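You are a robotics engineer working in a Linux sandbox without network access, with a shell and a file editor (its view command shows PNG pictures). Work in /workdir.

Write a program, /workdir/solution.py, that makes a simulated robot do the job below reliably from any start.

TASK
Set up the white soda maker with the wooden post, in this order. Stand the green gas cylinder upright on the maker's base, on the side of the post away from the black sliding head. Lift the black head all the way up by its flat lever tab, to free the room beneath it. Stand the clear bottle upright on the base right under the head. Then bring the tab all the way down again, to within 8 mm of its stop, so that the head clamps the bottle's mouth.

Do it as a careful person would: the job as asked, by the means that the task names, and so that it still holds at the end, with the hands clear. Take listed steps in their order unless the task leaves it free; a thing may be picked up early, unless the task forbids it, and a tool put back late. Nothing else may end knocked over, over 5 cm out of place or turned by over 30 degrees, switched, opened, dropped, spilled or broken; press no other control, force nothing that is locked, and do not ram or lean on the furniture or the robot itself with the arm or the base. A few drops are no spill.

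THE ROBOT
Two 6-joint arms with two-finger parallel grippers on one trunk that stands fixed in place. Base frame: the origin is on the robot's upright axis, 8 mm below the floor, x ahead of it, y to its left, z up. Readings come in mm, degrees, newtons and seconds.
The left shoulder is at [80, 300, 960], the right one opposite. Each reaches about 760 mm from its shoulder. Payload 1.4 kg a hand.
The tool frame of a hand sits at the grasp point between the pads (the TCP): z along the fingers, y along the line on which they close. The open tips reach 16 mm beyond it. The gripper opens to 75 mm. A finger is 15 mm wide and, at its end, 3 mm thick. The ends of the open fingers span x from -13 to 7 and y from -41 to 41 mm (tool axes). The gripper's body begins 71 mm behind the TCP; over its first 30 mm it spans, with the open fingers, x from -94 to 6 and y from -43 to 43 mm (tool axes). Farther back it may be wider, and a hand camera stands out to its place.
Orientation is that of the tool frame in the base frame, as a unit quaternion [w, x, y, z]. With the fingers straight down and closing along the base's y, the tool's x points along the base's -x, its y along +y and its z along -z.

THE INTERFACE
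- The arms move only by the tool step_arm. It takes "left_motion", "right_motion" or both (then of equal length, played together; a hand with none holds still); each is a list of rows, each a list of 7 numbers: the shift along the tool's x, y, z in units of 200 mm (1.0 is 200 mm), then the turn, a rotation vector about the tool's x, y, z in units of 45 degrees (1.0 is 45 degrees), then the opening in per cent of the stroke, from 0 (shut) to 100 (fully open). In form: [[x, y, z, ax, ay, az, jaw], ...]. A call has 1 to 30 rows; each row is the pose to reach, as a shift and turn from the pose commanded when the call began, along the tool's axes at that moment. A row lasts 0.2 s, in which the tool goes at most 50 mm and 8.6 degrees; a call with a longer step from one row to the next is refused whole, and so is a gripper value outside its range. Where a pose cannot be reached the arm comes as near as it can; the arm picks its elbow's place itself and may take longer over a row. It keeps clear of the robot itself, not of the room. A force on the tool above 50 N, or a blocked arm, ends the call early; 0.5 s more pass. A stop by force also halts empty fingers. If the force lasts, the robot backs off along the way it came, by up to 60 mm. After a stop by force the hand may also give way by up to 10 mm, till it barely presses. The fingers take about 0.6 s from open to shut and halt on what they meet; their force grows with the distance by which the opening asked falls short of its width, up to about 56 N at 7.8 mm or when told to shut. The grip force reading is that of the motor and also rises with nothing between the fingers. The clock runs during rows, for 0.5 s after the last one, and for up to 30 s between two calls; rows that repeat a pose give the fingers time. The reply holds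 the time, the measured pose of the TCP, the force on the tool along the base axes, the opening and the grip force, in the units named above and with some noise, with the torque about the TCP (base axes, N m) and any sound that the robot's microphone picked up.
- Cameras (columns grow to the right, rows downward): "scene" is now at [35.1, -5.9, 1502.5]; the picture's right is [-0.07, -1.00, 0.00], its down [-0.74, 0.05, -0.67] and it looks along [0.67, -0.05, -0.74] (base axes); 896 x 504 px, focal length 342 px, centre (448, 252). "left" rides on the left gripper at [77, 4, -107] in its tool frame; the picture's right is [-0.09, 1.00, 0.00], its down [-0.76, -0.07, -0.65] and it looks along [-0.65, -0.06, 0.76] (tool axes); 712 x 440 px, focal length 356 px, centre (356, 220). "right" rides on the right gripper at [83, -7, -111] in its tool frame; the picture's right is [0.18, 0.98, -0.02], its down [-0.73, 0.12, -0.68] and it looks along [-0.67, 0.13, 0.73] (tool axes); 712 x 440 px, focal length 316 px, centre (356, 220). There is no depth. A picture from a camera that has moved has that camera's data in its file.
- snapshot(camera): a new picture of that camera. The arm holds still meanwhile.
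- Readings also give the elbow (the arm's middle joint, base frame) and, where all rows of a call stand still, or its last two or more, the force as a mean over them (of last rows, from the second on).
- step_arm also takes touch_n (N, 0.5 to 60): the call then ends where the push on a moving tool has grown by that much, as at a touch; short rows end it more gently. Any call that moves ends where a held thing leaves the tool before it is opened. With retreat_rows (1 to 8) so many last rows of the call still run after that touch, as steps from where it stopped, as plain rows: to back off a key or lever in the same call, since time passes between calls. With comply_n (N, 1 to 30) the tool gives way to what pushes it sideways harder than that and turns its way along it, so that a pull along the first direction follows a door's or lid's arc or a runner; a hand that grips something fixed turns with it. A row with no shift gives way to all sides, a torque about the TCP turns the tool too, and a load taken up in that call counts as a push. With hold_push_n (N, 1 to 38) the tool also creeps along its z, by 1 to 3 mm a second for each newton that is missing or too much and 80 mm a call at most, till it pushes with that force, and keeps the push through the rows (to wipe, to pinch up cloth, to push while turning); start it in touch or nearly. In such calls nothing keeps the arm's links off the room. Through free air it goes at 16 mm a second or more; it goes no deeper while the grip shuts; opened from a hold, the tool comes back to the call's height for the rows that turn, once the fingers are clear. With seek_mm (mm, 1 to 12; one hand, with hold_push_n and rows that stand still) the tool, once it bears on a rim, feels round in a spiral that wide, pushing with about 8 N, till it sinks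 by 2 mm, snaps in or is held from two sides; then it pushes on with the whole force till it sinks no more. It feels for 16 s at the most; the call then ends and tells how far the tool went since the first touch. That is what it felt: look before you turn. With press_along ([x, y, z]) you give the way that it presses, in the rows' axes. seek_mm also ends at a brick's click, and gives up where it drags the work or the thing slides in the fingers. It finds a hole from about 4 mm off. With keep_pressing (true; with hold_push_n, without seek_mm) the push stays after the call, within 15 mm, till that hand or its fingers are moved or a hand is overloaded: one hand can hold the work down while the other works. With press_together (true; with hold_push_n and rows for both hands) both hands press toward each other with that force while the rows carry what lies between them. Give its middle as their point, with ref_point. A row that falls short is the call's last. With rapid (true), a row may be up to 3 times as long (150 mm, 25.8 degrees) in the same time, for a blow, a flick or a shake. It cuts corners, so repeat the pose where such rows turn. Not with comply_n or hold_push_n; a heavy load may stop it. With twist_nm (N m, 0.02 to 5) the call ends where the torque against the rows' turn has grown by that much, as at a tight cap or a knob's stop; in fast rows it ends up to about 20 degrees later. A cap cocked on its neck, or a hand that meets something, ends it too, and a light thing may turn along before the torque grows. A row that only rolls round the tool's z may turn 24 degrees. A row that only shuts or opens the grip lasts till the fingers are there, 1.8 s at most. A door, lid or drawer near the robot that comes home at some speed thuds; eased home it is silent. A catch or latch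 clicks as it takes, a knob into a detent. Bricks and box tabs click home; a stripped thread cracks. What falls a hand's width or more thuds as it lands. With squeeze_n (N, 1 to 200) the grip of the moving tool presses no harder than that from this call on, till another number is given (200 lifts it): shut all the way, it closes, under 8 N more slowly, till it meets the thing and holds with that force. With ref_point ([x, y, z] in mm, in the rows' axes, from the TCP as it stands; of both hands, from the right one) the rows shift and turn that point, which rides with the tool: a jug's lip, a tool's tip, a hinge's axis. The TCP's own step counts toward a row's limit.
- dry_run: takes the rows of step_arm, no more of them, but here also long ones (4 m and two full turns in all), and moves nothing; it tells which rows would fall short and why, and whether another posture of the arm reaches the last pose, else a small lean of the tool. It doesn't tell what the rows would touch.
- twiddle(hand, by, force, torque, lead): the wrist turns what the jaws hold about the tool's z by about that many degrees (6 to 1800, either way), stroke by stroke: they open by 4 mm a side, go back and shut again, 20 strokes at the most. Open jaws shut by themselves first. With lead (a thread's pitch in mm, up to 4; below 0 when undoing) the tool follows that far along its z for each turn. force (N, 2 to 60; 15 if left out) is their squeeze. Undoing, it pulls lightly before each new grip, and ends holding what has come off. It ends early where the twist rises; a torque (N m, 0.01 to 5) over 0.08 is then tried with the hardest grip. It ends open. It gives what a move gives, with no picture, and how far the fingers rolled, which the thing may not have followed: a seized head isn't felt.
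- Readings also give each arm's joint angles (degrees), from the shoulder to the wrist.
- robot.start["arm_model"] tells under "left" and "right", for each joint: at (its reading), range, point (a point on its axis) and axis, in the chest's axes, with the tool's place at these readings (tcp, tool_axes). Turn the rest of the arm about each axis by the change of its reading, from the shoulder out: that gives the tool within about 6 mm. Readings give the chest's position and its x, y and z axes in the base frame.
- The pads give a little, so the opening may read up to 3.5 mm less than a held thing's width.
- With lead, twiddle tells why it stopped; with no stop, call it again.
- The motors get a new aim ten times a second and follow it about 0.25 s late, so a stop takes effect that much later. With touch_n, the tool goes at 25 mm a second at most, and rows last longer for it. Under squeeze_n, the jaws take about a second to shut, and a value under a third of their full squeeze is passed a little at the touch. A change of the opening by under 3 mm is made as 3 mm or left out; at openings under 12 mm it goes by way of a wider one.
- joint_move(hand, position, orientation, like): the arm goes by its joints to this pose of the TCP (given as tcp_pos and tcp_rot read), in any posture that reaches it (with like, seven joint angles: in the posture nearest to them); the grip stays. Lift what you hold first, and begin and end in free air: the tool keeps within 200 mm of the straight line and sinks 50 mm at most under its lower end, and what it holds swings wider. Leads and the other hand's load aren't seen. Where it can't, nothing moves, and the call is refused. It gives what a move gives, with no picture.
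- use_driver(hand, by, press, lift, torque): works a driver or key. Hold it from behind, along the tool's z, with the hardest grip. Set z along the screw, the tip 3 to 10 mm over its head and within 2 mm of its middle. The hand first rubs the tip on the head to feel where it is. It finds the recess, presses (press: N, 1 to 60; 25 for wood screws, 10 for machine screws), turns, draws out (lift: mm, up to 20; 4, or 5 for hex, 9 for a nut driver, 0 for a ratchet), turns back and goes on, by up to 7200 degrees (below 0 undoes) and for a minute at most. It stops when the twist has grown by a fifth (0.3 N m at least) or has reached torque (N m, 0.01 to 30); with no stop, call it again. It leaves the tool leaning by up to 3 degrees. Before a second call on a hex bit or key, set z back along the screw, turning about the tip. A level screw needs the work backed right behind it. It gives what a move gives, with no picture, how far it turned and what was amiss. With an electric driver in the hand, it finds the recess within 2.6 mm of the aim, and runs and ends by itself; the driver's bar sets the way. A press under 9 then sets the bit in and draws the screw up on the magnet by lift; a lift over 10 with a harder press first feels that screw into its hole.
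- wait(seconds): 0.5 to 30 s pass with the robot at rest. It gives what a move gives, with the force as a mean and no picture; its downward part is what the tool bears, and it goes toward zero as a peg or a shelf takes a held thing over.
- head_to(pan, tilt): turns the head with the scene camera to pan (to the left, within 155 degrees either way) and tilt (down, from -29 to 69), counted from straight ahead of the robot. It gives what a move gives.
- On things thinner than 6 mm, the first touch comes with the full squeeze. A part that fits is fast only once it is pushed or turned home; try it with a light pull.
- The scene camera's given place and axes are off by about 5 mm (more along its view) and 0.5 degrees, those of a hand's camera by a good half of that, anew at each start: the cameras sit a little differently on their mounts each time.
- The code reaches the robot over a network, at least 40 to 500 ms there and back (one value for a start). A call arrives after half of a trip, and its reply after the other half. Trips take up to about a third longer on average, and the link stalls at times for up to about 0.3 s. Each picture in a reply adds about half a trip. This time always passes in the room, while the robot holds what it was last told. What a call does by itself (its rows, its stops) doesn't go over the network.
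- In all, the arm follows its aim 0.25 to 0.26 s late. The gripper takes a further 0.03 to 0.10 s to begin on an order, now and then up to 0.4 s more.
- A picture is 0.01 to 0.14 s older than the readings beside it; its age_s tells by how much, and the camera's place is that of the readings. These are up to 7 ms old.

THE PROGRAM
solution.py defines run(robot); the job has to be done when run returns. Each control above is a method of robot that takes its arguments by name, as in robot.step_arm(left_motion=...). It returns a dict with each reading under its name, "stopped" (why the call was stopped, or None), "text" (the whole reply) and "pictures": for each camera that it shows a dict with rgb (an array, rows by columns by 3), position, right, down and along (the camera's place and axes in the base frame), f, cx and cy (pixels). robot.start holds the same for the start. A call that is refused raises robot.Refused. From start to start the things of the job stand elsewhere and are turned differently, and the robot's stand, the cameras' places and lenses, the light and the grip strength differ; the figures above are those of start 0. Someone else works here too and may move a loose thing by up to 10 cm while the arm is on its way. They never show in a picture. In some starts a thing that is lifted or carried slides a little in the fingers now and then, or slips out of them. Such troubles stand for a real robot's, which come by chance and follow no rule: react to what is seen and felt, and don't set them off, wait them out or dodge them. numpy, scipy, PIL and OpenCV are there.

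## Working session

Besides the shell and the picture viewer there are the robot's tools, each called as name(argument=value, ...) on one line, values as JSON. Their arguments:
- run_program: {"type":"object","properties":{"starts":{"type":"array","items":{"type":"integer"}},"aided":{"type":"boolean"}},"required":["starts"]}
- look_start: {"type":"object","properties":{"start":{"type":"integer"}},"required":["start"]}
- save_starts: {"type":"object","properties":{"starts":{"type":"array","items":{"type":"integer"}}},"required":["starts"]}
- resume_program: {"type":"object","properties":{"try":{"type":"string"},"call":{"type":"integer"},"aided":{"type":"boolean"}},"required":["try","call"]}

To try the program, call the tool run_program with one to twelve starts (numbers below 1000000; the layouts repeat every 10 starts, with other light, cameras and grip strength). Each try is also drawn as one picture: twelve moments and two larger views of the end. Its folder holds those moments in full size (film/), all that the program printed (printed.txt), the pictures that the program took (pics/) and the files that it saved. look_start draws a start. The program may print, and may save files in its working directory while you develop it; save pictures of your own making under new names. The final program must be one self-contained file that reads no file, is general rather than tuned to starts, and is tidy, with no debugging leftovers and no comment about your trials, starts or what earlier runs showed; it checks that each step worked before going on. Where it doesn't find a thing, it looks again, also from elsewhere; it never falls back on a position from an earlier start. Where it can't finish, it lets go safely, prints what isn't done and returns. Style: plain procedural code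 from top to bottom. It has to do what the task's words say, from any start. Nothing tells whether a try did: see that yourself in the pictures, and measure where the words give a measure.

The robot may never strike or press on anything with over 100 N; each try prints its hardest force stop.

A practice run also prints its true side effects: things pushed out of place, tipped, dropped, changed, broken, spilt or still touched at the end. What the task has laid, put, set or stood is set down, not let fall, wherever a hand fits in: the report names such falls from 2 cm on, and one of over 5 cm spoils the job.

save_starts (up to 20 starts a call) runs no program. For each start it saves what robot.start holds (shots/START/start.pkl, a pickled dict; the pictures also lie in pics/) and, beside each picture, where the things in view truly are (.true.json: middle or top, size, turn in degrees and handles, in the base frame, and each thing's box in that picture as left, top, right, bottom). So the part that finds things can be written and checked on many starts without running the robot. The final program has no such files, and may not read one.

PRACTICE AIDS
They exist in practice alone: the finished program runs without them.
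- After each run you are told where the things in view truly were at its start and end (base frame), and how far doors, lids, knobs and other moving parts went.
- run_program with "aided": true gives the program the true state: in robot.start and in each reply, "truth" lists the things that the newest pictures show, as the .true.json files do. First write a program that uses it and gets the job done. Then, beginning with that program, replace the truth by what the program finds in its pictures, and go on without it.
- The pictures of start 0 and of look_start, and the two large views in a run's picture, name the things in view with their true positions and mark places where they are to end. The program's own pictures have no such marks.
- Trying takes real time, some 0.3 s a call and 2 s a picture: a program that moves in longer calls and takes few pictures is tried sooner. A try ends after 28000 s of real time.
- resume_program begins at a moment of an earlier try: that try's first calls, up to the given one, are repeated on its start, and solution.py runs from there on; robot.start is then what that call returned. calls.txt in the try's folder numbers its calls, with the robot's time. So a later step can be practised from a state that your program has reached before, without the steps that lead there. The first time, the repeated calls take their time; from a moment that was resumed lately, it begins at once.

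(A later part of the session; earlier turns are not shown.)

run_program(starts=[1,2,3,4,5,6,7,8,9,10], aided=true)

```text
start 1: the program ran to its end; ended at 191 s after 135 calls; force stops 0; side effects: soda maker tipped; soda maker cylinder tipped; soda maker was pushed out of place; picture: runs/008_start1/film.png
truly, at the start (base frame, mm): gas cylinder middle [621.0, -129.0, 1022.0], turned -151.0 degrees; soda maker gas cylinder bay top [762.0, -82.0, 910.0], turned -159.0 degrees; soda maker sealing head middle [710.0, 57.0, 1124.0], slid to 44.0 (shut 0.0, open 44.0); soda bottle middle [551.0, 133.0, 990.0], turned -40.0 degrees; soda maker bottle stand top [716.0, 39.0, 910.0], turned -159.0 degrees
truly, at the end (base frame, mm): gas cylinder middle [801.0, -218.0, 919.0], turned -153.0 degrees; soda maker sealing head middle [839.0, -296.0, 1080.0], slid to 36.9 (shut 0.0, open 44.0); soda bottle middle [545.0, 133.0, 990.0], turned -37.0 degrees; soda maker bottle stand top [762.0, -89.0, 1065.0], turned -160.0 degrees
truly, parts that move: soda maker sealing head slides from 0 (shut) to 44 (open) mm: 44 at the start, 36.9 to 44 on the way, 36.9 at the end; soda maker gas button slides from 0 (shut) to 6 (open) mm: -0 at the start, -0 to -0 on the way, -0 at the end
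 d[-1 -3 0]0
    way_to 0.03 [-21.  -8.   0.]
52 obs r e[-2.1 -7.4 -8.3 -1.8 2. 0.4] miss[0 -3 -6] L8.8 w57 |m 80/64[1 -1 -1 0] |h 92/87 0.8 T0.0 |c 79/90[-127 -109 28]1 d[-2 0 2]1 |b 84/0[-118 206 0]0 d[3 -1 0]0
60 obs r e[-1.5 -10.1 -8. -1.4 2. 0.3] miss[-1 0 5] L8.8 w57 |m 79/72[1 -1 -1 0] |h 80/78 1.9 T0.0 |c 80/97[-71 -97 37]0 d[-2 1 2]1 |b 84/0[-117 206 0]0 d[3 -1 0]0
64 obs r e[0.6 -11.4 -11.2 -1.5 1.9 0.6] miss[-3 0 5] L8.8 w57 |m 81/78[0 -2 -1 0] |h 70/78 2.8 T0.0 |c 65/95[1 -73 26]1 d[-3 1 2]1 |b 84/0[-116 206 0]0 d[5 -1 0]0
72 obs r e[-0.6 -7.1 -8.1 -2.2 2.5 0.5] miss[1 -1 -5] L0.0 w70 |m 82/76[1 -2 -1 0] |h 83/80 1.9 T0.0 |c 89/84[-1 -74 20]0 d[0 1 0]0 |b 88/0[-117 206 0]0 d[4 -1 0]0
== slide 1 100.7
    plan_tab 1.10 [ -6. 126. -52.  -1.]
    plan_tab 16.61 [-20. 114.  25.  -0.]
    way_to 0.01 [2. 7. 7.]
78 obs l e[0.1 3.1 0.8 1.5 -3.1 1.8] miss[2 2 -3] L0.0 w75 |m 82/62[1 -2 -1 -1] |h 93/37 0.0 T0.0 |c 72/78[8 -77 20]0 d[8 -2 0]0 |b 87/59[-119 206 0]0 d[1 -1 0]0
    plan_tab 1.11 [ -7. 126. -52.  -0.]
    way_to 0.27 [32. 36.  3.]
81 obs l e[-6. 3.8 -0.6 2.4 -0.2 1.9] miss[-2 -1 -3] L0.0 w26 |m 80/73[1 -2 -1 -1] |h 93/71 -0.1 T0.0 |c 81/0[6 -77 20]0 d[7 -2 0]0 |b 88/81[-122 204 0]0 d[-1 -3 0]0
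84 obs l e[-5.9 5.4 -1.9 2.4 -0. 2.1] miss[0 -1 0] L0.0 w26 |m 80/59[1 -2 -1 -1] |h 94/69 -0.3 T0.0 |c 85/0[5 -76 20]0 d[6 -1 0]0 |b 83/78[-122 204 0]0 d[-1 -3 0]0
88 obs l e[-6.3 3.7 -1.8 2.5 0.2 2.2] miss[0 1 0] L0.0 w26 |m 80/67[1 -2 -1 -1] |h 85/77 -0.2 T0.0 |c 87/0[4 -76 20]0 d[5 -1 0]0 |b 82/0[-120 205 0]0 d[0 -2 0]0
115 heave [45.2 26. ] True L14.4 z293 F [-13.5, 0.3, -16.3]
116 STOPPED stopped in row 2 (left hand): the arm was blocked; the commanded pose is now the measured one
Could not lift the head: the left arm was stopped (stopped in row 2 (left hand): the arm was blocked; the commanded pose is now the measured one).
    way_to 0.02 [  0. -21.   0.]
['stopped']})")
RuntimeError: the left arm was stopped (stopped in row 2 (left hand): the arm was blocked; the commanded pose is now the measured one)

During handling of the above exception, another exception occurred:

Traceback (most recent call last):
  File "solution.py", line 1122, in run
    _run(spy)
    ~~~~^^^^^
  File "solution.py", line 1044, in run
    survey(robot)
    ~~~~~~^^^^^^^
  File "solution.py", line 1099, in g
    r = f(*a, **k)
  File "solution.py", line 818, in survey
    raise RuntimeError(f"the {name} is not to be seen")
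RuntimeError: the cylinder is not to be seen

start 2: the program ran to its end; ended at 313 s after 260 calls; force stops 0; side effects: soda maker cylinder tipped; beer can was pushed out of place; picture: runs/008_start2/film.png
truly, at the start (base frame, mm): gas cylinder middle [577.0, -262.0, 1013.0], turned -79.0 degrees; soda maker gas cylinder bay top [651.0, -39.0, 900.0], turned -163.0 degrees; soda maker sealing head middle [608.0, 104.0, 1114.0], slid to 44.0 (shut 0.0, open 44.0); soda bottle middle [516.0, 332.0, 980.0], turned 132.0 degrees; soda maker bottle stand top [614.0, 86.0, 900.0], turned -163.0 degrees; can of lager middle [792.0, -237.0, 955.0], turned 157.0 degrees; soda maker middle [631.0, 28.0, 1048.0], turned -163.0 degrees
truly, at the end (base frame, mm): gas cylinder middle [667.0, -213.0, 909.0], turned 17.0 degrees; soda maker gas cylinder bay top [636.0, 3.0, 900.0], turned -159.0 degrees; soda maker sealing head middle [584.0, 142.0, 1114.0], slid to 44.0 (shut 0.0, open 44.0); soda bottle middle [516.0, 332.0, 980.0], turned 132.0 degrees; soda maker bottle stand top [591.0, 124.0, 900.0], turned -159.0 degrees
truly, parts that move: soda maker sealing head slides from 0 (shut) to 44 (open) mm: 44 at the start, 43.6 to 44 on the way, 44 at the end; soda maker gas button slides from 0 (shut) to 6 (open) mm: -0 at the start, -0 to -0 on the way, -0 at the end
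 281 0]0 d[3 0 0]0
== stand cylinder 179.4
    plan_stand 3834.48 [140. -12. -84.   5.  18.]
    plan_stand 0.19 [195.  -4. -19.  49.  20.]
159 obs r e[-2.1 1.1 0.2 -1.2 -0.9 6.9] miss[0 -2 -2] L0.0 w70 |m 85/68[1 0 -1 0] |h 92/65 0.1 T0.0 |c 31/0[-344 -538 0]0 d[-295 -256 103]90 |b 68/60[7 281 0]0 d[2 0 0]0
Could not stand the gas cylinder on the base: the cylinder is not where it was.
    way_to 0.01 [ 7. 13.  0.]
176 survey |m[0 0 -1 0] |h 0.4 T0.0 |c[-344 -538 0]0 d[-294 -256 103]90 |b[8 281 0]0 d[3 0 0]0
== stand cylinder 205.5
    plan_stand 3847.40 [140. -12. -85.   7.  16.]
    plan_stand 0.20 [195.  -4. -18.  50.  26.]
180 obs r e[-2.4 1.7 0.7 -1.2 -0.9 7. ] miss[0 -1 -2] L0.0 w70 |m 84/66[1 0 -1 0] |h 92/72 0.1 T0.0 |c 24/0[-343 -539 0]0 d[-294 -257 103]90 |b 67/62[8 281 0]0 d[3 0 0]0
Could not stand the gas cylinder on the base: the cylinder is not where it was.
    way_to 0.01 [ 9. 14.  0.]
197 survey |m[0 -1 -1 0] |h 0.4 T0.0 |c[-344 -539 0]0 d[-294 -257 104]90 |b[8 281 0]0 d[3 0 0]0
== stand cylinder 233.3
    plan_stand 3873.42 [141. -13. -84.   1.   0.]
    plan_stand 0.19 [195.  -3. -21.  52.   9.]
201 obs r e[-2.4 0.5 0.2 -1.1 -1. 7. ] miss[0 -1 -2] L0.0 w70 |m 85/68[0 0 -1 0] |h 92/72 0.1 T0.0 |c 30/0[-344 -539 0]0 d[-294 -257 103]90 |b 67/63[8 281 0]0 d[3 0 0]0
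Could not stand the gas cylinder on the base: the cylinder is not where it was.
    way_to 0.01 [ 8. 13.  0.]
218 survey |m[0 -1 -1 0] |h 0.4 T0.0 |c[-345 -537 0]0 d[-295 -255 103]90 |b[8 281 0]0 d[3 0 0]0
== stand cylinder 260.0
    plan_stand 3826.47 [140. -11. -84.   4.   0.]
    plan_stand 0.19 [194.  -3. -18.  51.   8.]
222 obs r e[-2.9 1.1 1.3 -1. -0.9 7.1] miss[0 -2 -2] L0.0 w70 |m 86/65[0 0 -1 0] |h 92/66 0.0 T0.0 |c 28/0[-345 -537 0]0 d[-295 -255 103]90 |b 68/62[7 281 0]0 d[3 0 0]0
Could not stand the gas cylinder on the base: the cylinder is not where it was.
    way_to 0.01 [ 9. 14.  0.]
239 survey |m[0 -1 -1 0] |h 0.4 T0.0 |c[-344 -537 0]0 d[-294 -255 103]90 |b[8 281 0]0 d[3 0 0]0
== stand cylinder 286.0
    plan_stand 3828.63 [145. -13. -84.   2.  26.]
    plan_stand 0.19 [195.  -3. -26.  52.   8.]
243 obs r e[-2.6 0.4 0.3 -1. -1. 7. ] miss[0 -1 -2] L0.0 w70 |m 84/71[0 -1 -1 0] |h 92/67 0.0 T0.0 |c 25/0[-345 -537 0]0 d[-295 -255 103]90 |b 68/65[7 281 0]0 d[3 0 0]0
Could not stand the gas cylinder on the base: the cylinder is not where it was.
    way_to 0.01 [ 7. 15.  0.]
260 survey |m[0 -1 -1 0] |h 0.4 T0.0 |c[-344 -538 0]0 d[-295 -256 104]90 |b[8 281 0]0 d[3 0 0]0

start 3: the program ran to its end; ended at 228 s after 187 calls; force stops 0; side effects: soda maker tipped; soda maker cylinder tipped; soda maker was pushed out of place; picture: runs/008_start3/film.png
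truly, at the start (base frame, mm): gas cylinder middle [704.0, -235.0, 1016.0], turned 87.0 degrees; soda maker gas cylinder bay top [707.0, -6.0, 904.0], turned -176.0 degrees; soda maker sealing head middle [695.0, 143.0, 1118.0], slid to 44.0 (shut 0.0, open 44.0); soda bottle middle [515.0, 351.0, 984.0], turned 152.0 degrees; soda maker bottle stand top [697.0, 124.0, 904.0], turned -176.0 degrees; mayonnaise jar middle [562.0, -164.0, 947.0], turned 169.0 degrees; lid middle [562.0, -164.0, 1005.0], turned 169.0 degrees
truly, at the end (base frame, mm): gas cylinder middle [744.0, -202.0, 913.0], turned 10.0 degrees; soda maker gas cylinder bay top [639.0, 267.0, 929.0], turned -161.0 degrees; soda maker sealing head middle [711.0, 56.0, 1074.0], slid to 37.3 (shut 0.0, open 44.0); soda bottle middle [515.0, 351.0, 984.0], turned 152.0 degrees; soda maker bottle stand top [639.0, 265.0, 1059.0], turned -161.0 degrees
truly, parts that move: soda maker sealing head slides from 0 (shut) to 44 (open) mm: 44 at the start, 37.3 to 44 on the way, 37.3 at the end; soda maker gas button slides from 0 (shut) to 6 (open) mm: -0 at the start, -0 to -0 on the way, -0 at the end
.7 -1. 1.9 1.7] miss[-1 0 -1] L0.0 w26 |m 81/69[2 0 -5 0] |h 94/72 0.1 T0.0 |c 93/0[-2 -74 20]0 d[-1 0 0]0 |b 0/0[-162 305 0]0 d[2 4 0]0
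85 obs l e[7.4 -6.4 -14.8 0.3 2.1 1.5] miss[-1 -1 1] L0.0 w26 |m 85/54[2 0 -5 0] |h 89/84 -0.1 T0.0 |c 94/0[-2 -74 20]0 d[-2 0 0]0 |b 90/0[-161 305 0]0 d[3 3 0]0
109 STOPPED stopped in row 2 (left hand): the arm was blocked (hand on something outside); the commanded pose is now the measured one
Could not lift the head: the left arm was stopped (stopped in row 2 (left hand): the arm was blocked (hand on something outside); the commanded pose is now the measured one).
    way_to 0.02 [ -5. -19.  14.]
128 survey |m[2 0 -5 0] |h 0.2 T0.3 |c[-1 -75 20]0 d[0 0 0]0 |b[-147 316 0]0 d[4 2 0]0
== slide 1 153.6
    plan_tab 0.26 [ -8. 122.  -0.  -0.]
    plan_tab 508.73 [-20. 108.  13.   1.]
132 obs l e[0.1 6.1 -14.4 -0.3 1.4 -0.3] miss[1 1 -3] L0.0 w26 |m 84/72[2 0 -5 0] |h 94/55 -0.0 T0.3 |c 94/51[0 -75 20]0 d[1 -1 0]0 |b 72/66[-148 315 0]0 d[2 1 0]0
    plan_tab 0.26 [ -8. 122.  -1.  -0.]
    way_to 0.02 [ -6. -20.  20.]
135 obs l e[4.5 3.8 -14.6 -1.6 1.9 0.6] miss[1 0 -2] L0.0 w26 |m 83/57[2 1 -5 0] |h 93/52 0.5 T0.3 |c 94/0[-1 -75 20]0 d[0 -1 0]0 |b 64/90[-146 315 0]0 d[4 2 0]0
138 obs l e[4.9 -5.3 -13.2 -0.8 2.1 2.1] miss[0 -1 -1] L0.0 w26 |m 81/72[2 1 -5 0] |h 87/72 0.8 T0.3 |c 94/0[-2 -75 20]0 d[-1 -1 0]0 |b 67/0[-146 316 0]0 d[4 2 0]0
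141 obs l e[5.6 -7.4 -14.2 0.6 2.3 2. ] miss[-1 -1 0] L0.0 w26 |m 85/55[2 1 -5 0] |h 89/84 0.6 T0.3 |c 94/0[-2 -75 20]0 d[-1 -1 0]0 |b 82/0[-145 316 0]0 d[4 2 0]0
167 heave [44.4 26. ] True L14.4 z281 F [-1.1, -2.4, -15.6]
168 STOPPED stopped in row 2 (left hand): the arm was blocked; the commanded pose is now the measured one
Could not lift the head: the left arm was stopped (stopped in row 2 (left hand): the arm was blocked; the commanded pose is now the measured one).
    way_to 0.02 [  2. -15.   2.]
ply['stopped']})")
RuntimeError: the left arm was stopped (stopped in row 2 (left hand): the arm was blocked; the commanded pose is now the measured one)

During handling of the above exception, another exception occurred:

Traceback (most recent call last):
  File "solution.py", line 1122, in run
    _run(spy)
    ~~~~^^^^^
  File "solution.py", line 1044, in run
    survey(robot)
    ~~~~~~^^^^^^^
  File "solution.py", line 1099, in g
    r = f(*a, **k)
  File "solution.py", line 818, in survey
    raise RuntimeError(f"the {name} is not to be seen")
RuntimeError: the maker is not to be seen

start 4: the program ran to its end; ended at 165 s after 133 calls; force stops 0; side effects: soda maker tipped; soda maker cylinder tipped; soda maker on the floor; soda maker cylinder on the floor; soda maker was pushed out of place; picture: runs/008_start4/film.png
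truly, at the start (base frame, mm): gas cylinder middle [638.0, -397.0, 1004.0], turned 74.0 degrees; soda maker gas cylinder bay top [687.0, -277.0, 892.0], turned 176.0 degrees; soda maker sealing head middle [697.0, -128.0, 1106.0], slid to 44.0 (shut 0.0, open 44.0); soda bottle middle [595.0, 38.0, 972.0], turned 24.0 degrees; soda maker bottle stand top [695.0, -147.0, 892.0], turned 176.0 degrees
truly, at the end (base frame, mm): soda bottle middle [595.0, 38.0, 972.0], turned 24.0 degrees
truly, parts that move: soda maker sealing head slides from 0 (shut) to 44 (open) mm: 44 at the start, 16.6 to 44 on the way, 16.6 at the end; soda maker gas button slides from 0 (shut) to 6 (open) mm: -0 at the start, -0 to -0 on the way, -0 at the end
0]0 d[6 1 0]0
    way_to 0.06 [-57. -19.   0.]
52 obs r e[3.8 -1.4 -2.3 -1.6 -0. 3. ] miss[-1 2 2] L8.8 w58 |m 85/85[3 5 1 1] |h 88/0 -0.0 T0.0 |c 72/80[-116 -80 37]2 d[1 0 -1]2 |b 81/81[-111 238 0]0 d[3 0 0]0
57 obs r e[4.1 -1. -0.9 -1.5 0.4 2.8] miss[1 -1 1] L8.8 w58 |m 82/93[3 5 1 1] |h 89/0 -0.4 T0.0 |c 74/81[-67 -78 33]0 d[1 -1 0]0 |b 82/78[-112 238 0]0 d[2 0 0]0
61 obs r e[-0.8 0.5 0.6 -0.2 1. 2.6] miss[0 1 2] L8.8 w58 |m 83/87[3 5 1 1] |h 90/0 -0.1 T0.0 |c 69/77[-5 -70 27]0 d[-5 2 3]0 |b 85/76[-107 240 0]0 d[7 2 0]0
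70 obs r e[-0.2 1.4 -2.4 -0.9 1.3 3.6] miss[1 1 -5] L0.0 w70 |m 82/75[3 5 1 1] |h 91/85 -0.4 T0.0 |c 67/70[1 -70 20]0 d[-2 1 0]0 |b 79/70[-111 239 0]0 d[3 1 0]0
== slide 1 86.9
    plan_tab 0.76 [-19. 128. -33.   1.]
    plan_tab 0.42 [ -9. 124.   8.  -1.]
72 obs r e[1. 2.7 -2.8 -1.1 0.6 3.9] miss[1 1 -5] L0.0 w70 |m 80/80[3 5 1 1] |h 91/46 -0.6 T0.0 |c 72/63[1 -70 20]0 d[-2 1 0]0 |b 77/77[-112 239 0]0 d[2 1 0]0
    plan_tab 0.41 [ -8. 124.   8.  -0.]
    way_to 0.04 [-59.  -1.   0.]
75 obs r e[7.7 -0.3 -5.4 -0.9 1.1 1.3] miss[1 -1 1] L0.0 w26 |m 76/75[2 5 1 1] |h 88/70 0.5 T0.0 |c 75/0[1 -69 20]0 d[-2 1 0]0 |b 86/48[-110 239 0]0 d[4 1 0]0
78 obs r e[6.1 -0.2 -5.8 -1.2 1.1 1.3] miss[0 0 1] L0.0 w26 |m 73/86[3 5 1 1] |h 84/74 0.2 T0.0 |c 73/0[2 -70 20]0 d[-1 1 0]0 |b 86/77[-110 239 0]0 d[4 1 0]0
82 obs r e[4.6 -1.5 -7.7 -2.2 1.3 0.3] miss[0 1 0] L0.0 w26 |m 70/56[3 5 1 1] |h 88/82 -0.4 T0.0 |c 69/0[3 -70 20]0 d[0 1 0]0 |b 87/0[-109 239 0]0 d[5 2 0]0
108 heave [45.4 26. ] True L14.4 z281 F [-2.9, -6.2, -16.2]
109 heave [14.  15.9] True L15.2 z310 F [-7.7, -7.4, -17.9]
110 SOUND thud, thud, thud, click
115 obs r e[6.3 1.1 -5.2 -1.3 0.9 -0.5] miss[1 0 -3] L0.0 w26 |m 15/31[-3 0 1 0] |h 13/34 44.1 T27.4 |c 26/0[3 -70 20]0 d[689 99 1003]90? |b 86/87[-108 241 0]0 d[8 6 0]0
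Could not lift the head: the maker is not where it was.
    way_to 0.01 [5. 1. 0.]
^^^^^^^^
  File "solution.py", line 851, in observe
    raise RuntimeError(f"the {name} is not where it was")
RuntimeError: the maker is not where it was

During handling of the above exception, another exception occurred:

Traceback (most recent call last):
  File "solution.py", line 1122, in run
    _run(spy)
    ~~~~^^^^^
  File "solution.py", line 1044, in run
    survey(robot)
    ~~~~~~^^^^^^^
  File "solution.py", line 1099, in g
    r = f(*a, **k)
  File "solution.py", line 818, in survey
    raise RuntimeError(f"the {name} is not to be seen")
RuntimeError: the maker is not to be seen

start 5: the program ran to its end; ended at 464 s after 398 calls; force stops 0; side effects: none; picture: runs/008_start5/film.png
truly, at the start (base frame, mm): gas cylinder middle [680.0, -354.0, 1020.0], turned -15.0 degrees; soda maker gas cylinder bay top [674.0, -222.0, 908.0], turned 175.0 degrees; soda maker sealing head middle [688.0, -74.0, 1122.0], slid to 44.0 (shut 0.0, open 44.0); soda bottle middle [647.0, 132.0, 988.0], turned 92.0 degrees; soda maker bottle stand top [686.0, -93.0, 908.0], turned 175.0 degrees; soda maker middle [681.0, -152.0, 1055.0], turned 175.0 degrees
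truly, at the end (base frame, mm): gas cylinder middle [689.0, -208.0, 1040.0], turned 7.0 degrees; soda maker gas cylinder bay top [685.0, -211.0, 908.0], turned 164.0 degrees; soda maker sealing head middle [725.0, -68.0, 1122.0], slid to 44.0 (shut 0.0, open 44.0); soda bottle middle [647.0, 132.0, 988.0], turned 92.0 degrees; soda maker bottle stand top [720.0, -86.0, 908.0], turned 164.0 degrees
truly, parts that move: soda maker sealing head slides from 0 (shut) to 44 (open) mm: 44 at the start, 44 to 44 on the way, 44 at the end; soda maker gas button slides from 0 (shut) to 6 (open) mm: -0 at the start, -0 to -0 on the way, -0 at the end
/0 -0.2 T0.0 |c 60/95[5 -63 56]3 d[30 3 -1]5 |b 83/78[-126 254 0]0 d[35 6 0]0
313 obs r e[-6.5 1.5 8.4 -0.3 -0.5 1.3] miss[0 -1 -3] L0.0 w70 |m 84/77[1 1 2 1] |h 96/0 0.3 T0.0 |c 84/86[-4 -73 20]0 d[-4 0 -1]0 |b 84/31[-129 252 0]0 d[7 4 0]0
== slide 1 361.8
    plan_tab 36.47 [-20. 128.   4.  -1.]
    plan_tab 8.29 [-20. 122.  32.  -1.]
315 obs r e[-8.4 2.3 9.6 0.5 -0.1 1.1] miss[0 0 -4] L0.0 w70 |m 82/74[2 0 2 1] |h 97/0 -0.0 T0.0 |c 84/87[-5 -73 20]0 d[-4 0 -1]0 |b 81/59[-134 250 0]0 d[3 2 0]0
    plan_tab 12.61 [-20. 122.  34.  -1.]
Could not lift the head: no hand has room to take the tab.
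    way_to 0.04 [20. 43.  5.]
333 survey |m[0 1 2 1] |h 0.3 T0.0 |c[7 -73 0]0 d[9 0 -21]0 |b[-132 252 0]0 d[5 3 0]0
== stand cylinder 383.5
    plan_stand 1054.00 [140. -14. -14. -18.  25.]
    plan_stand 0.08 [178.  -3.  66.  62.   4.]
337 obs r e[-7.9 -3. 5.6 1.7 -0.3 0.4] miss[1 -2 -3] L0.0 w70 |m 78/78[2 1 2 1] |h 96/57 -0.0 T0.0 |c 65/69[-1 -72 0]0 d[-1 1 -21]0 |b 80/66[-132 252 0]0 d[4 4 0]0
    plan_stand 0.08 [169.  -2.  66.  60.  12.]
    way_to 0.03 [ 7. 26.  8.]
340 obs r e[-8.2 2.7 9.3 0.9 0.1 1. ] miss[0 1 0] L0.0 w75 |m 80/73[2 1 2 0] |h 97/0 -0.3 T0.0 |c 65/64[-4 -73 0]0 d[-4 0 -21]0 |b 74/69[-137 249 0]0 d[0 1 0]0
343 obs r e[-8.6 0.4 9.9 1.2 0.1 1.1] miss[0 1 1] L0.0 w75 |m 80/69[2 1 2 0] |h 97/0 -0.5 T0.0 |c 65/66[-4 -73 0]0 d[-4 0 -21]0 |b 74/75[-137 249 0]0 d[-1 1 0]0
347 obs r e[-9.2 1.1 12.5 1.7 -1.4 0.8] miss[1 0 -2] L0.0 w75 |m 83/79[1 1 2 1] |h 96/0 -0.1 T0.0 |c 53/84[-6 -73 0]0 d[-5 0 -21]0 |b 82/81[-132 251 0]0 d[4 3 0]0
360 heave [ 8 20] True L8.8 z177 F [9.9, -0.4, -11.3]
362 obs r e[-9.7 2.9 14.2 1.9 -1.6 1.1] miss[2 -1 -2] L8.8 w57 |m 84/95[1 1 2 1] |h 96/0 0.2 T0.0 |c 57/84[-6 -73 12]0 d[-6 1 -18]0 |b 83/75[-130 252 0]0 d[6 4 0]0
    way_to 0.12 [-155.   42.    0.]
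366 obs r e[-7.4 2.4 12.6 1. -0.7 1.4] miss[0 0 9] L8.8 w57 |m 81/93[1 1 2 1] |h 96/0 0.3 T0.0 |c 39/81[-114 -98 39]1 d[-3 2 -23]2 |b 83/79[-130 252 0]0 d[6 4 0]0
371 obs r e[-5.5 0.4 13.4 1.2 -1.1 1.5] miss[0 1 5] L8.8 w57 |m 81/88[1 1 2 1] |h 97/0 0.4 T0.0 |c 51/89[-63 -85 46]1 d[-1 2 -13]2 |b 83/77[-130 252 0]0 d[6 4 0]0
376 obs r e[-8. 4.5 14.4 0.8 -1.5 -0.3] miss[-6 6 21] L8.8 w57 |m 50/23[-23 7 2 2] |h 10/0 0.4 T0.0 |c 64/95[5 -63 59]6 d[23 3 0]5 |b 83/83[-126 255 0]0 d[35 8 0]0
Could not stand the gas cylinder on the base: the maker is not where it was.
    way_to 0.02 [ 7. 23.  7.]
398 survey |m[1 1 2 1] |h 0.4 T0.0 |c[8 -65 0]0 d[4 1 -20]0 |b[-126 253 0]0 d[5 4 0]0

start 6: the program ran to its end; ended at 180 s after 131 calls; force stops 0; side effects: soda maker cylinder tipped; picture: runs/008_start6/film.png
truly, at the start (base frame, mm): gas cylinder middle [638.0, -476.0, 1009.0], turned -72.0 degrees; soda maker gas cylinder bay top [663.0, -271.0, 896.0], turned 176.0 degrees; soda maker sealing head middle [673.0, -122.0, 1110.0], slid to 44.0 (shut 0.0, open 44.0); soda bottle middle [520.0, -21.0, 976.0], turned -134.0 degrees; soda maker bottle stand top [672.0, -141.0, 896.0], turned 176.0 degrees; soda maker middle [667.0, -201.0, 1044.0], turned 176.0 degrees; soda maker gas button middle [670.0, -171.0, 1216.0], slid to -0.0 (shut 0.0, open 6.0)
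truly, at the end (base frame, mm): gas cylinder middle [656.0, -464.0, 906.0], turned -1.0 degrees; soda maker gas cylinder bay top [656.0, -253.0, 896.0], turned -175.0 degrees; soda maker sealing head middle [643.0, -105.0, 1111.0], slid to 43.9 (shut 0.0, open 44.0); soda bottle middle [520.0, -21.0, 976.0], turned -134.0 degrees; soda maker bottle stand top [645.0, -124.0, 896.0], turned -175.0 degrees
truly, parts that move: soda maker sealing head slides from 0 (shut) to 44 (open) mm: 44 at the start, 43.4 to 44 on the way, 43.9 at the end; soda maker gas button slides from 0 (shut) to 6 (open) mm: -0 at the start, -0 to -0 on the way, -0 at the end
56 170 0]0 d[3 0 0]0
    way_to 0.07 [-64.  -4.   0.]
51 obs r e[-0.8 -11.7 2.3 0.1 -0.7 1.8] miss[-1 2 2] L9.6 w57 |m 86/94[0 -9 5 -1] |h 95/0 -0.2 T0.0 |c 83/84[-113 -77 37]1 d[1 -1 -1]1 |b 84/55[-158 169 0]0 d[2 0 0]0
57 obs r e[-1. -11.9 3.1 0.8 -0.4 1.8] miss[0 -1 2] L9.6 w57 |m 84/87[0 -9 5 -1] |h 96/0 -0.3 T0.0 |c 82/82[-69 -80 34]1 d[1 -1 -2]0 |b 82/72[-158 169 0]0 d[1 0 0]0
61 obs r e[-3.3 -10.8 5.6 -1.4 0.3 2.1] miss[-1 -1 4] L9.6 w57 |m 80/80[0 -9 5 0] |h 97/0 -0.2 T0.0 |c 75/88[-3 -73 28]0 d[-4 1 1]0 |b 86/10[-156 170 0]0 d[3 1 0]0
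69 obs r e[-2.7 -7.6 3.3 -0.1 1.1 1.8] miss[1 0 -4] L0.0 w70 |m 81/62[0 -9 5 0] |h 97/25 -0.1 T0.0 |c 91/86[1 -74 20]0 d[-3 1 -1]0 |b 88/35[-156 171 0]0 d[3 1 0]0
== slide 1 96.0
    plan_tab 1.51 [-12. 128. -31.  -0.]
    plan_tab 9.02 [-20. 125.  -7.   1.]
    way_to 0.03 [ 8. 25.  0.]
75 obs l e[4. -3.2 5.5 0.9 -1.4 2.4] miss[2 1 -3] L0.0 w75 |m 79/67[0 -9 5 -1] |h 97/65 -0.5 T0.0 |c 91/39[2 -74 20]0 d[-2 1 -1]0 |b 84/66[-158 169 0]0 d[2 0 0]0
    plan_tab 1.42 [-12. 124. -31.  -0.]
    way_to 1.03 [ 52. -30.  63.]
78 obs l e[-1.4 -5.4 -0.9 2.2 0.4 2.6] miss[0 0 -2] L0.0 w26 |m 80/71[0 -9 5 -1] |h 97/69 -0.5 T0.0 |c 92/0[2 -74 20]0 d[-2 1 -1]0 |b 81/77[-158 170 0]0 d[2 0 0]0
81 obs l e[-1.8 -6.2 -1.2 2.1 0.6 2.6] miss[0 -1 0] L0.0 w26 |m 81/70[0 -9 5 0] |h 97/68 0.1 T0.0 |c 91/0[2 -74 20]0 d[-2 1 -1]0 |b 75/89[-156 170 0]0 d[3 1 0]0
85 obs l e[-1.4 -7.8 -2.4 2.6 0.8 2.6] miss[0 0 1] L0.0 w26 |m 79/69[0 -9 5 0] |h 89/81 0.3 T0.0 |c 91/0[2 -74 20]0 d[-2 1 -1]0 |b 88/0[-156 170 0]0 d[3 1 0]0
112 STOPPED stopped in row 1 (left hand): the arm was blocked (hand on something outside); the commanded pose is now the measured one
Could not lift the head: the left arm was stopped (stopped in row 1 (left hand): the arm was blocked (hand on something outside); the commanded pose is now the measured one).
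    way_to 0.06 [-36. -48.  52.]
: the left arm was stopped (stopped in row 1 (left hand): the arm was blocked (hand on something outside); the commanded pose is now the measured one)

During handling of the above exception, another exception occurred:

Traceback (most recent call last):
  File "solution.py", line 1122, in run
    _run(spy)
    ~~~~^^^^^
  File "solution.py", line 1044, in run
    survey(robot)
    ~~~~~~^^^^^^^
  File "solution.py", line 1099, in g
    r = f(*a, **k)
  File "solution.py", line 818, in survey
    raise RuntimeError(f"the {name} is not to be seen")
RuntimeError: the cylinder is not to be seen

start 7: the program ran to its end; ended at 241 s after 175 calls; force stops 0; side effects: soda maker tipped; soda maker cylinder tipped; soda maker bottle tipped; soda maker was pushed out of place; picture: runs/008_start7/film.png
truly, at the start (base frame, mm): gas cylinder middle [676.0, -291.0, 1018.0], turned -83.0 degrees; soda maker gas cylinder bay top [708.0, -195.0, 906.0], turned -170.0 degrees; soda maker sealing head middle [681.0, -48.0, 1120.0], slid to 44.0 (shut 0.0, open 44.0); soda bottle middle [516.0, 8.0, 986.0], turned 13.0 degrees; soda maker bottle stand top [685.0, -67.0, 906.0], turned -170.0 degrees; can of chickpeas middle [523.0, -228.0, 941.0], turned -106.0 degrees; tin of sauerkraut middle [812.0, 172.0, 945.0], turned -136.0 degrees
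truly, at the end (base frame, mm): gas cylinder middle [821.0, -302.0, 915.0], turned -168.0 degrees; soda maker gas cylinder bay top [599.0, 2.0, 969.0], turned 177.0 degrees; soda maker sealing head middle [485.0, -227.0, 1032.0], slid to 40.2 (shut 0.0, open 44.0); soda maker gas button middle [532.0, -325.0, 1000.0], slid to -0.0 (shut 0.0, open 6.0); can of chickpeas middle [486.0, -224.0, 941.0], turned -99.0 degrees
truly, parts that move: soda maker sealing head slides from 0 (shut) to 44 (open) mm: 44 at the start, 39.5 to 44 on the way, 40.2 at the end; soda maker gas button slides from 0 (shut) to 6 (open) mm: -0 at the start, -0 to -0 on the way, -0 at the end
1 0]0
    plan_tab 0.33 [ -6. 126. -78.   0.]
    way_to 0.02 [-6. -7.  4.]
80 obs l e[-7.5 4.9 9.6 -0.9 -1.7 -1.1] miss[-1 1 -3] L0.0 w26 |m 79/56[3 -2 3 0] |h 85/62 -1.6 T0.0 |c 94/0[6 -75 20]0 d[0 1 0]0 |b 87/59[-151 163 0]0 d[2 0 0]0
83 obs l e[-6.2 4.5 9.7 -0.4 -1.6 -1.2] miss[-2 1 1] L0.0 w26 |m 78/59[3 -2 3 0] |h 79/54 -1.9 T0.0 |c 94/0[6 -75 20]0 d[0 1 0]0 |b 85/76[-151 163 0]0 d[2 0 0]0
86 obs l e[-6.2 2. 9.3 -0.6 -1.7 -1.4] miss[-1 0 1] L0.0 w26 |m 79/54[3 -2 3 0] |h 63/62 -2.2 T0.0 |c 94/0[6 -75 20]0 d[0 1 0]0 |b 83/0[-151 164 0]0 d[2 1 0]0
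114 STOPPED stopped in row 2 (left hand): the arm was blocked; the commanded pose is now the measured one
115 SOUND thud
Could not lift the head: the left arm was stopped (stopped in row 2 (left hand): the arm was blocked; the commanded pose is now the measured one).
    way_to 0.01 [ -2. -16.   0.]
133 survey |m[-77 -261 -70 5] |h -1.0 T3.8 |c[156 -378 0]0 d[-82 -16 166]90 |b[63 -446 0]0 d[516 -478 968]90
== stand cylinder 151.1
    plan_stand 7929.68 [179. -11. -45. -19.  12.]
    plan_stand 1.49 [195.   3. -31.  48.   0.]
137 obs r e[5.2 0.7 -0. -3.9 -3.1 -1.6] miss[-1 -1 -2] L0.0 w70 |m 18/30[-22 -38 13 5] |h 29/32 -1.0 T3.8 |c 20/0[158 -375 0]0 d[-122 -238 83]90 |b 44/0[57 -447 0]0 d[467 -705 885]90?
Could not stand the gas cylinder on the base: the maker is not where it was.
    way_to 0.12 [0. 0. 0.]
154 survey |m[49 -115 -139 6] |h 2.4 T3.8 |c[-96 -347 0]0 d[-443 -132 232]90 |b[142 -431 0]0 d[484 -611 1034]90?
== stand cylinder 196.1
    plan_stand 3227.84 [140. -14. -68. -17.   3.]
    plan_stand 1.46 [195.   6. -60.  18.   0.]
158 obs r e[5.3 2.3 10.8 -2.3 -4.4 -2.7] miss[0 -1 -2] L0.0 w70 |m 18/29[-14 -32 10 6] |h 30/53 2.7 T3.8 |c 36/0[-91 -346 0]0 d[-371 -209 83]90 |b 52/0[134 -438 0]0 d[544 -696 885]90?
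Could not stand the gas cylinder on the base: the maker is not where it was.
    way_to 0.02 [1. 1. 0.]
^^^^^^^^
  File "solution.py", line 851, in observe
    raise RuntimeError(f"the {name} is not where it was")
RuntimeError: the maker is not where it was

During handling of the above exception, another exception occurred:

Traceback (most recent call last):
  File "solution.py", line 1122, in run
    _run(spy)
    ~~~~^^^^^
  File "solution.py", line 1044, in run
    survey(robot)
    ~~~~~~^^^^^^^
  File "solution.py", line 1099, in g
    r = f(*a, **k)
  File "solution.py", line 818, in survey
    raise RuntimeError(f"the {name} is not to be seen")
RuntimeError: the maker is not to be seen

start 8: the program ran to its end; ended at 341 s after 252 calls; force stops 0; side effects: soda maker tipped; soda maker cylinder tipped; soda maker was pushed out of place; picture: runs/008_start8/film.png
truly, at the start (base frame, mm): gas cylinder middle [613.0, -166.0, 1018.0], turned -65.0 degrees; soda maker gas cylinder bay top [674.0, 24.0, 906.0], turned -174.0 degrees; soda maker sealing head middle [660.0, 172.0, 1120.0], slid to 44.0 (shut 0.0, open 44.0); soda bottle middle [500.0, 212.0, 986.0], turned 176.0 degrees; soda maker bottle stand top [662.0, 153.0, 906.0], turned -174.0 degrees; tin of beetroot middle [770.0, -254.0, 941.0], turned 155.0 degrees; muscade spice jar middle [719.0, 323.0, 932.0], turned -137.0 degrees
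truly, at the end (base frame, mm): gas cylinder middle [722.0, -85.0, 915.0], turned 6.0 degrees; soda maker gas cylinder bay top [633.0, 267.0, 934.0], turned -158.0 degrees; soda maker sealing head middle [701.0, 95.0, 1119.0], slid to 42.0 (shut 0.0, open 44.0); soda bottle middle [500.0, 212.0, 986.0], turned 176.0 degrees; soda maker bottle stand top [624.0, 289.0, 1061.0], turned -158.0 degrees
truly, parts that move: soda maker sealing head slides from 0 (shut) to 44 (open) mm: 44 at the start, 42 to 44 on the way, 42 at the end; soda maker gas button slides from 0 (shut) to 6 (open) mm: -0 at the start, -0 to -0 on the way, -0 at the end
64 obs r e[3.9 5. -3.2 0.3 1.7 -0. ] miss[1 0 -5] L0.0 w70 |m 78/72[2 4 2 1] |h 87/86 1.8 T0.0 |c 89/85[2 -69 20]0 d[-1 0 0]0 |b 81/0[-159 183 0]0 d[5 2 0]0
== slide 1 216.5
    plan_tab 0.34 [ -5. 126. -77.   1.]
    plan_tab 588.30 [-20. 108.  30.  -0.]
    way_to 0.02 [ 1.  6. 24.]
170 obs l e[-0.2 7. 3.1 1.1 -2. -0.6] miss[1 2 -2] L0.0 w75 |m 79/68[3 3 2 0] |h 96/50 0.2 T0.0 |c 92/68[5 -69 20]0 d[1 1 0]0 |b 75/62[-163 182 0]0 d[1 1 0]0
    plan_tab 0.33 [ -6. 126. -76.   1.]
    way_to 0.05 [ 7.  5. 20.]
173 obs l e[-1. 9.8 1.2 0.8 -0.1 -1. ] miss[-1 1 -2] L0.0 w26 |m 77/59[3 4 2 0] |h 82/70 -1.0 T0.0 |c 92/0[4 -70 20]0 d[0 -1 0]0 |b 79/54[-161 182 0]0 d[2 0 0]0
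176 obs l e[-0.5 8.6 0.4 1.5 0.2 -0.2] miss[-1 0 1] L0.0 w26 |m 76/55[4 4 2 0] |h 89/80 -1.2 T0.0 |c 91/0[3 -70 20]0 d[0 0 0]0 |b 78/84[-163 182 0]0 d[0 0 0]0
179 obs l e[0.1 6.7 0.3 1. 0.6 -0.2] miss[-1 0 1] L0.0 w26 |m 77/54[3 4 2 0] |h 84/82 -0.9 T0.0 |c 91/0[3 -70 20]0 d[0 0 0]0 |b 80/0[-161 182 0]0 d[2 0 0]0
206 heave [45.9 26. ] True L14.4 z286 F [2.3, -3.1, -16.8]
207 heave [14.  15.9] True L15.2 z467 F [-1.2, -0.1, 0.6]
213 obs l e[-0.6 7.6 2. 0.7 -0.3 0.4] miss[1 1 -2] L0.0 w26 |m 12/29[34 -42 2 -1] |h 5/43 44.1 T2.0 |c 10/0[3 -69 20]0 d[52 158 123]90 |b 77/37[-156 182 0]0 d[-13 51 0]0
Could not lift the head: the maker is not where it was.
    way_to 0.17 [  65. -159.    0.]
231 survey |m[229 157 -152 16] |h 37.4 T2.0 |c[-908 -630 0]0 d[-858 -307 258]90 |b[-402 89 0]0 d[-258 54 155]0
== stand cylinder 303.5
    plan_stand 9884.63 [ 140.  -13. -100.  -49.    0.]
    plan_stand 9235.78 [140. -14. -87.  -6.   0.]
235 obs r e[2.1 3.3 -2.5 0.3 2. -1.6] miss[1 -1 -3] L0.0 w70 |m 22/13[227 157 -152 16] |h 27/23 37.8 T2.0 |c 0/0[-908 -630 0]0 d[-858 -307 258]90 |b 78/46[-400 89 0]0 d[-256 54 155]0
Could not stand the gas cylinder on the base: the maker is not where it was.
    way_to 0.00 [-1.  1.  0.]
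^^^^^^^^
  File "solution.py", line 851, in observe
    raise RuntimeError(f"the {name} is not where it was")
RuntimeError: the maker is not where it was

During handling of the above exception, another exception occurred:

Traceback (most recent call last):
  File "solution.py", line 1122, in run
    _run(spy)
    ~~~~^^^^^
  File "solution.py", line 1044, in run
    survey(robot)
    ~~~~~~^^^^^^^
  File "solution.py", line 1099, in g
    r = f(*a, **k)
  File "solution.py", line 818, in survey
    raise RuntimeError(f"the {name} is not to be seen")
RuntimeError: the maker is not to be seen

start 9: the program ran to its end; ended at 562 s after 462 calls; force stops 0; side effects: none; picture: runs/008_start9/film.png
truly, at the start (base frame, mm): gas cylinder middle [585.0, -247.0, 1013.0], turned -11.0 degrees; soda maker gas cylinder bay top [720.0, 12.0, 901.0], turned -179.0 degrees; soda maker sealing head middle [717.0, 161.0, 1115.0], slid to 44.0 (shut 0.0, open 44.0); soda bottle middle [645.0, 314.0, 981.0], turned 94.0 degrees; soda maker bottle stand top [717.0, 142.0, 901.0], turned -179.0 degrees; tin of tomatoes middle [742.0, -255.0, 936.0], turned 34.0 degrees; soda maker middle [719.0, 82.0, 1048.0], turned -179.0 degrees
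truly, at the end (base frame, mm): gas cylinder middle [714.0, 32.0, 1034.0], turned 10.0 degrees; soda maker gas cylinder bay top [711.0, 30.0, 901.0], turned -171.0 degrees; soda maker sealing head middle [688.0, 177.0, 1115.0], slid to 43.6 (shut 0.0, open 44.0); soda bottle middle [645.0, 314.0, 981.0], turned 94.0 degrees; soda maker bottle stand top [691.0, 159.0, 901.0], turned -171.0 degrees
truly, parts that move: soda maker sealing head slides from 0 (shut) to 44 (open) mm: 44 at the start, 42.8 to 44 on the way, 43.6 at the end; soda maker gas button slides from 0 (shut) to 6 (open) mm: -0 at the start, -0 to -0 on the way, -0 at the end
b[-33 228 0]0 d[6 3 0]0
== slide 1 424.5
    plan_tab 0.31 [-10. 122.   2.  -1.]
    plan_tab 1226.89 [-20. 108.  19.   0.]
354 obs l e[-3.6 6.9 -0.4 -0.3 -0.2 -2.2] miss[1 2 -1] L0.0 w27 |m 76/77[4 2 3 0] |h 90/55 1.1 T0.7 |c 92/57[3 -71 20]0 d[1 -1 -1]0 |b 74/71[-38 226 0]0 d[1 1 0]0
    plan_tab 0.34 [-10. 122.   4.  -1.]
    way_to 0.08 [-34. -77.  21.]
357 obs l e[2. 0.6 -1. -0.1 1.9 -0.6] miss[1 0 1] L0.0 w27 |m 74/72[4 2 3 0] |h 90/76 1.2 T0.7 |c 92/0[3 -71 20]0 d[0 -1 -1]0 |b 51/72[-36 229 0]0 d[2 4 0]0
360 obs l e[3. 0.6 0.1 0.5 1.5 -0.7] miss[-1 0 -1] L0.0 w27 |m 73/74[4 2 3 0] |h 84/77 1.7 T0.7 |c 92/0[2 -71 20]0 d[0 -1 -1]0 |b 0/85[-37 226 0]0 d[1 1 0]0
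363 obs l e[3.4 0.2 0.1 1.2 2.3 -0.4] miss[-1 0 1] L0.0 w27 |m 78/50[4 3 3 0] |h 85/89 1.6 T0.7 |c 93/0[2 -71 20]0 d[-1 -1 -1]0 |b 91/87[-38 227 0]0 d[1 2 0]0
387 STOPPED stopped in row 2 (left hand): the arm was blocked (hand on something outside); the commanded pose is now the measured one
Could not lift the head: the left arm was stopped (stopped in row 2 (left hand): the arm was blocked (hand on something outside); the commanded pose is now the measured one).
    way_to 0.07 [-27. -72.  19.]
406 survey |m[2 2 4 0] |h 1.3 T0.7 |c[3 -70 20]0 d[1 0 0]0 |b[-28 225 0]0 d[5 2 0]0
== slide 1 493.8
    plan_tab 0.29 [-10. 121.   0.  -1.]
    plan_tab 1144.70 [-20. 108.  19.   1.]
410 obs l e[-3.5 7.9 -1.3 -0.1 -0.3 -2.2] miss[1 2 -4] L0.0 w27 |m 76/73[2 2 4 0] |h 87/63 0.8 T0.7 |c 91/48[4 -70 20]0 d[2 -1 -1]0 |b 76/69[-31 224 0]0 d[2 1 0]0
    plan_tab 0.30 [-10. 122.   2.  -0.]
    way_to 0.08 [-36. -80.  19.]
413 obs l e[1.5 -0.1 0.7 -0. 1.5 -0.9] miss[-1 0 -2] L0.0 w27 |m 74/70[2 2 4 0] |h 86/78 1.1 T0.7 |c 92/0[4 -70 20]0 d[1 -1 -1]0 |b 43/74[-29 227 0]0 d[4 4 0]0
416 obs l e[2.5 1.3 0.2 0.8 1.4 -0.7] miss[-1 1 -1] L0.0 w27 |m 72/74[3 3 4 0] |h 85/82 1.2 T0.7 |c 92/0[3 -70 20]0 d[1 -1 -1]0 |b 94/84[-30 225 0]0 d[3 1 0]0
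419 obs l e[2.8 -0.2 -0.5 1.8 2. -0.5] miss[-1 0 0] L0.0 w27 |m 74/50[3 3 4 0] |h 83/87 0.8 T0.7 |c 92/0[3 -70 20]0 d[0 -1 -1]0 |b 94/81[-30 225 0]0 d[3 1 0]0
443 STOPPED stopped in row 2 (left hand): the arm was blocked (hand on something outside); the commanded pose is now the measured one
Could not lift the head: the left arm was stopped (stopped in row 2 (left hand): the arm was blocked (hand on something outside); the commanded pose is now the measured one).
    way_to 0.07 [-31. -74.  18.]
462 survey |m[3 1 4 0] |h 0.9 T0.4 |c[3 -69 20]0 d[1 0 -1]0 |b[-17 222 0]0 d[4 2 0]0

start 10: the program ran to its end; ended at 223 s after 159 calls; force stops 0; side effects: soda maker tipped; soda maker cylinder tipped; soda maker was pushed out of place; picture: runs/008_start10/film.png
truly, at the start (base frame, mm): gas cylinder middle [581.0, -206.0, 1021.0], turned 48.0 degrees; soda maker gas cylinder bay top [740.0, -89.0, 908.0], turned -163.0 degrees; soda maker sealing head middle [698.0, 54.0, 1122.0], slid to 44.0 (shut 0.0, open 44.0); soda bottle middle [593.0, 137.0, 988.0], turned 102.0 degrees; soda maker bottle stand top [703.0, 36.0, 908.0], turned -163.0 degrees
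truly, at the end (base frame, mm): gas cylinder middle [790.0, -237.0, 917.0], turned 17.0 degrees; soda maker sealing head middle [736.0, -86.0, 1121.0], slid to 41.4 (shut 0.0, open 44.0); soda bottle middle [558.0, 204.0, 988.0], turned 97.0 degrees; soda maker bottle stand top [663.0, 111.0, 1064.0], turned -159.0 degrees
truly, parts that move: soda maker sealing head slides from 0 (shut) to 44 (open) mm: 44 at the start, 41.4 to 44 on the way, 41.4 at the end; soda maker gas button slides from 0 (shut) to 6 (open) mm: -0 at the start, -0 to -0 on the way, -0 at the end
[4 1 0]0
67 obs r e[6.1 -4.2 -14.9 -0.3 3.5 4.8] miss[0 1 -4] L0.0 w69 |m 84/75[3 -5 0 0] |h 88/79 0.9 T0.0 |c 94/81[2 -69 20]0 d[-1 2 0]0 |b 77/0[-72 189 0]0 d[3 1 0]0
== slide 1 83.1
    plan_tab 0.70 [ -6. 128. -67.  -1.]
    plan_tab 1.56 [-20. 127.  27.  -1.]
    way_to 0.01 [0. 6. 0.]
73 obs l e[2.3 0.8 -4.1 0.6 0.3 -1.9] miss[1 2 -3] L0.0 w75 |m 83/73[3 -5 0 -1] |h 90/37 0.2 T0.0 |c 93/63[2 -70 20]0 d[0 1 -1]0 |b 71/75[-75 189 0]0 d[1 0 0]0
    plan_tab 0.68 [ -8. 128. -67.  -0.]
    way_to 0.20 [ 2. 20.  0.]
76 obs l e[7.3 -2.2 -2.6 0.5 0.8 -2.3] miss[0 1 1] L0.0 w26 |m 79/67[3 -5 0 -1] |h 86/69 -1.0 T0.0 |c 93/0[2 -69 20]0 d[0 1 -1]0 |b 73/85[-77 188 0]0 d[-2 0 0]0
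80 obs l e[8.3 -2.3 -3.6 0.6 1. -2.3] miss[0 1 0] L0.0 w26 |m 79/65[3 -5 0 -1] |h 81/75 -1.7 T0.0 |c 92/0[2 -69 20]0 d[0 1 -1]0 |b 74/88[-77 187 0]0 d[-2 -1 0]0
84 obs l e[9. -2.7 -5.5 1. 1.2 -2.2] miss[1 0 0] L0.0 w26 |m 76/63[3 -5 0 -2] |h 59/79 -2.5 T0.0 |c 93/0[2 -69 20]0 d[0 2 -1]0 |b 73/91[-77 187 0]0 d[-2 -1 0]0
112 heave [47.5 26. ] True L14.4 z312 F [3.0, -1.3, -9.3]
114 heave [14.  15.9] True L15.2 z388 F [-0.4, -0.1, -1.7]
120 obs l e[8.5 -3.2 -2.9 1.5 0.8 -3. ] miss[1 0 -4] L0.0 w26 |m 18/18[6 6 0 -4] |h 15/30 42.9 T2.6 |c 9/0[2 -69 20]0 d[6 146 123]90 |b 29/17[-72 194 0]0 d[-9 -86 0]0
Could not lift the head: the maker is not where it was.
    way_to 0.06 [ 12. -70.   0.]
138 survey |m[132 -257 -161 8] |h -0.4 T2.6 |c[-497 -218 0]0 d[-490 92 259]90 |b[-20 472 0]0 d[45 288 156]0
== stand cylinder 175.6
    plan_stand 11943.80 [140. -14. -95. -60.   0.]
    plan_stand 252.91 [140. -14. -64. -17.  14.]
142 obs r e[11.8 -4.8 -14.2 -1.2 1.9 2.4] miss[-1 -1 -4] L0.0 w69 |m 14/27[132 -258 -161 8] |h 13/10 -0.4 T2.6 |c 25/0[-496 -218 0]0 d[-489 92 259]90 |b 68/30[-19 474 0]0 d[45 289 156]0
Could not stand the gas cylinder on the base: the maker is not where it was.
    way_to 0.00 [3. 3. 0.]
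^^^^^^^^
  File "solution.py", line 851, in observe
    raise RuntimeError(f"the {name} is not where it was")
RuntimeError: the maker is not where it was

During handling of the above exception, another exception occurred:

Traceback (most recent call last):
  File "solution.py", line 1122, in run
    _run(spy)
    ~~~~^^^^^
  File "solution.py", line 1044, in run
    survey(robot)
    ~~~~~~^^^^^^^
  File "solution.py", line 1099, in g
    r = f(*a, **k)
  File "solution.py", line 818, in survey
    raise RuntimeError(f"the {name} is not to be seen")
RuntimeError: the maker is not to be seen
```

```bash
cd /workdir && cat > /tmp/a.py <<'E'
import pickle,numpy as np
for f,a,b in (('007_start0',103,126),('008_start10',85,114),('008_start9',364,389)):
    L=pickle.load(open(f'runs/{f}/log.pkl','rb')); print(f); p0=None
    for n in range(a,b,2):
        name,kw,r=L[n]
        if name=='step_arm':
            p=np.array(r['left_tcp_pos']); p0=p if p0 is None else p0
            print(n,(p-p0).round().astype(int),np.round(r['left_wrist_force']).astype(int),r['left_grip_width'],[r[k] for k in r if 'sound' in k] or '',end='; ')
    print()
E
python3 /tmp/a.py; grep -h "SOUND" runs/00[78]*/printed.txt; ls runs/008_start9/film
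```

```text
007_start0
103 [0 0 0] [-7  1  0] 26.6 ; 105 [-1  0  0] [8 0 2] 26.6 ; 107 [0 0 4] [-9  1 -3] 26.6 ; 109 [-1  1  8] [ 6 -1  0] 26.6 ; 111 [ 0  1 11] [-14   1  -5] 26.8 ; 113 [-1  0 12] [-4  0 -6] 26.8 ; 115 [-1  0 14] [ 1 -1 -5] 27.1 ; 117 [-1  0 23] [-8  1 -7] 27.1 ; 119 [-1  1 36] [-9  1 -7] 27.1 ; 121 [-2  0 51] [-18   1 -10] 27.1 ; 123 [-1  0 58] [-13   2 -12] 27.3 ; 125 [-1  1 55] [-9  1 -4] 26.6 ; 
008_start10
85 [0 0 0] [5 0 0] 26.3 ; 87 [-2 -1  7] [ 0  0 -3] 26.3 ; 89 [-2  0  6] [0 2 0] 26.3 ; 91 [-2 -1 14] [ 2  0 -2] 26.3 ; 93 [-2 -1 14] [-3  1 -5] 26.5 ; 95 [-1 -1 15] [ 2  1 -3] 26.8 ; 97 [-2  0 16] [-2  1 -7] 26.8 ; 99 [-2  0 17] [-6  1 -9] 26.8 ; 101 [-2 -1 18] [ -2   0 -10] 27.0 ; 103 [-2  0 20] [  5   0 -10] 27.3 ; 105 [-1 -1 24] [ -8   0 -14] 27.3 ; 107 [ 0 -4 34] [-12   0 -15] 27.3 ; 109 [ 0 -4 36] [  0  -2 -13] 27.3 ; 111 [-1 -7 54] [ -6  -1 -14] 27.3 ; 113 [-12  -7 101] [-10   0 -14] 26.8 ; 
008_start9
364 [0 0 0] [0 0 4] 26.6 ; 366 [ 0 -4  8] [-1  0 -4] 26.6 ; 368 [ 1 -4 10] [-1  0 -3] 26.6 ; 370 [ 1 -4 11] [ 2  0 -6] 26.6 ; 372 [ 1 -5 12] [-1  1 -8] 27.0 ; 374 [ 1 -4 13] [ 0  1 -9] 27.0 ; 376 [ 1 -4 14] [  0   2 -10] 27.4 ; 378 [ 0 -5 15] [ -2   1 -13] 27.4 ; 380 [ 0 -6 19] [ -1   0 -14] 27.4 ; 382 [ 0 -8 23] [  2   0 -16] 27.7 ; 384 [ -1 -17  36] [ -5   0 -17] 27.7 ; 386 [  0 -21  40] [  1  -2 -17] 27.7 ; 
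110 SOUND thud, thud, thud, click
115 SOUND thud
00_0s.png
01_120s.png
02_242s.png
03_311s.png
04_355s.png
05_418s.png
06_448s.png
07_488s.png
08_494s.png
09_516s.png
10_558s.png
11_562s.png
```

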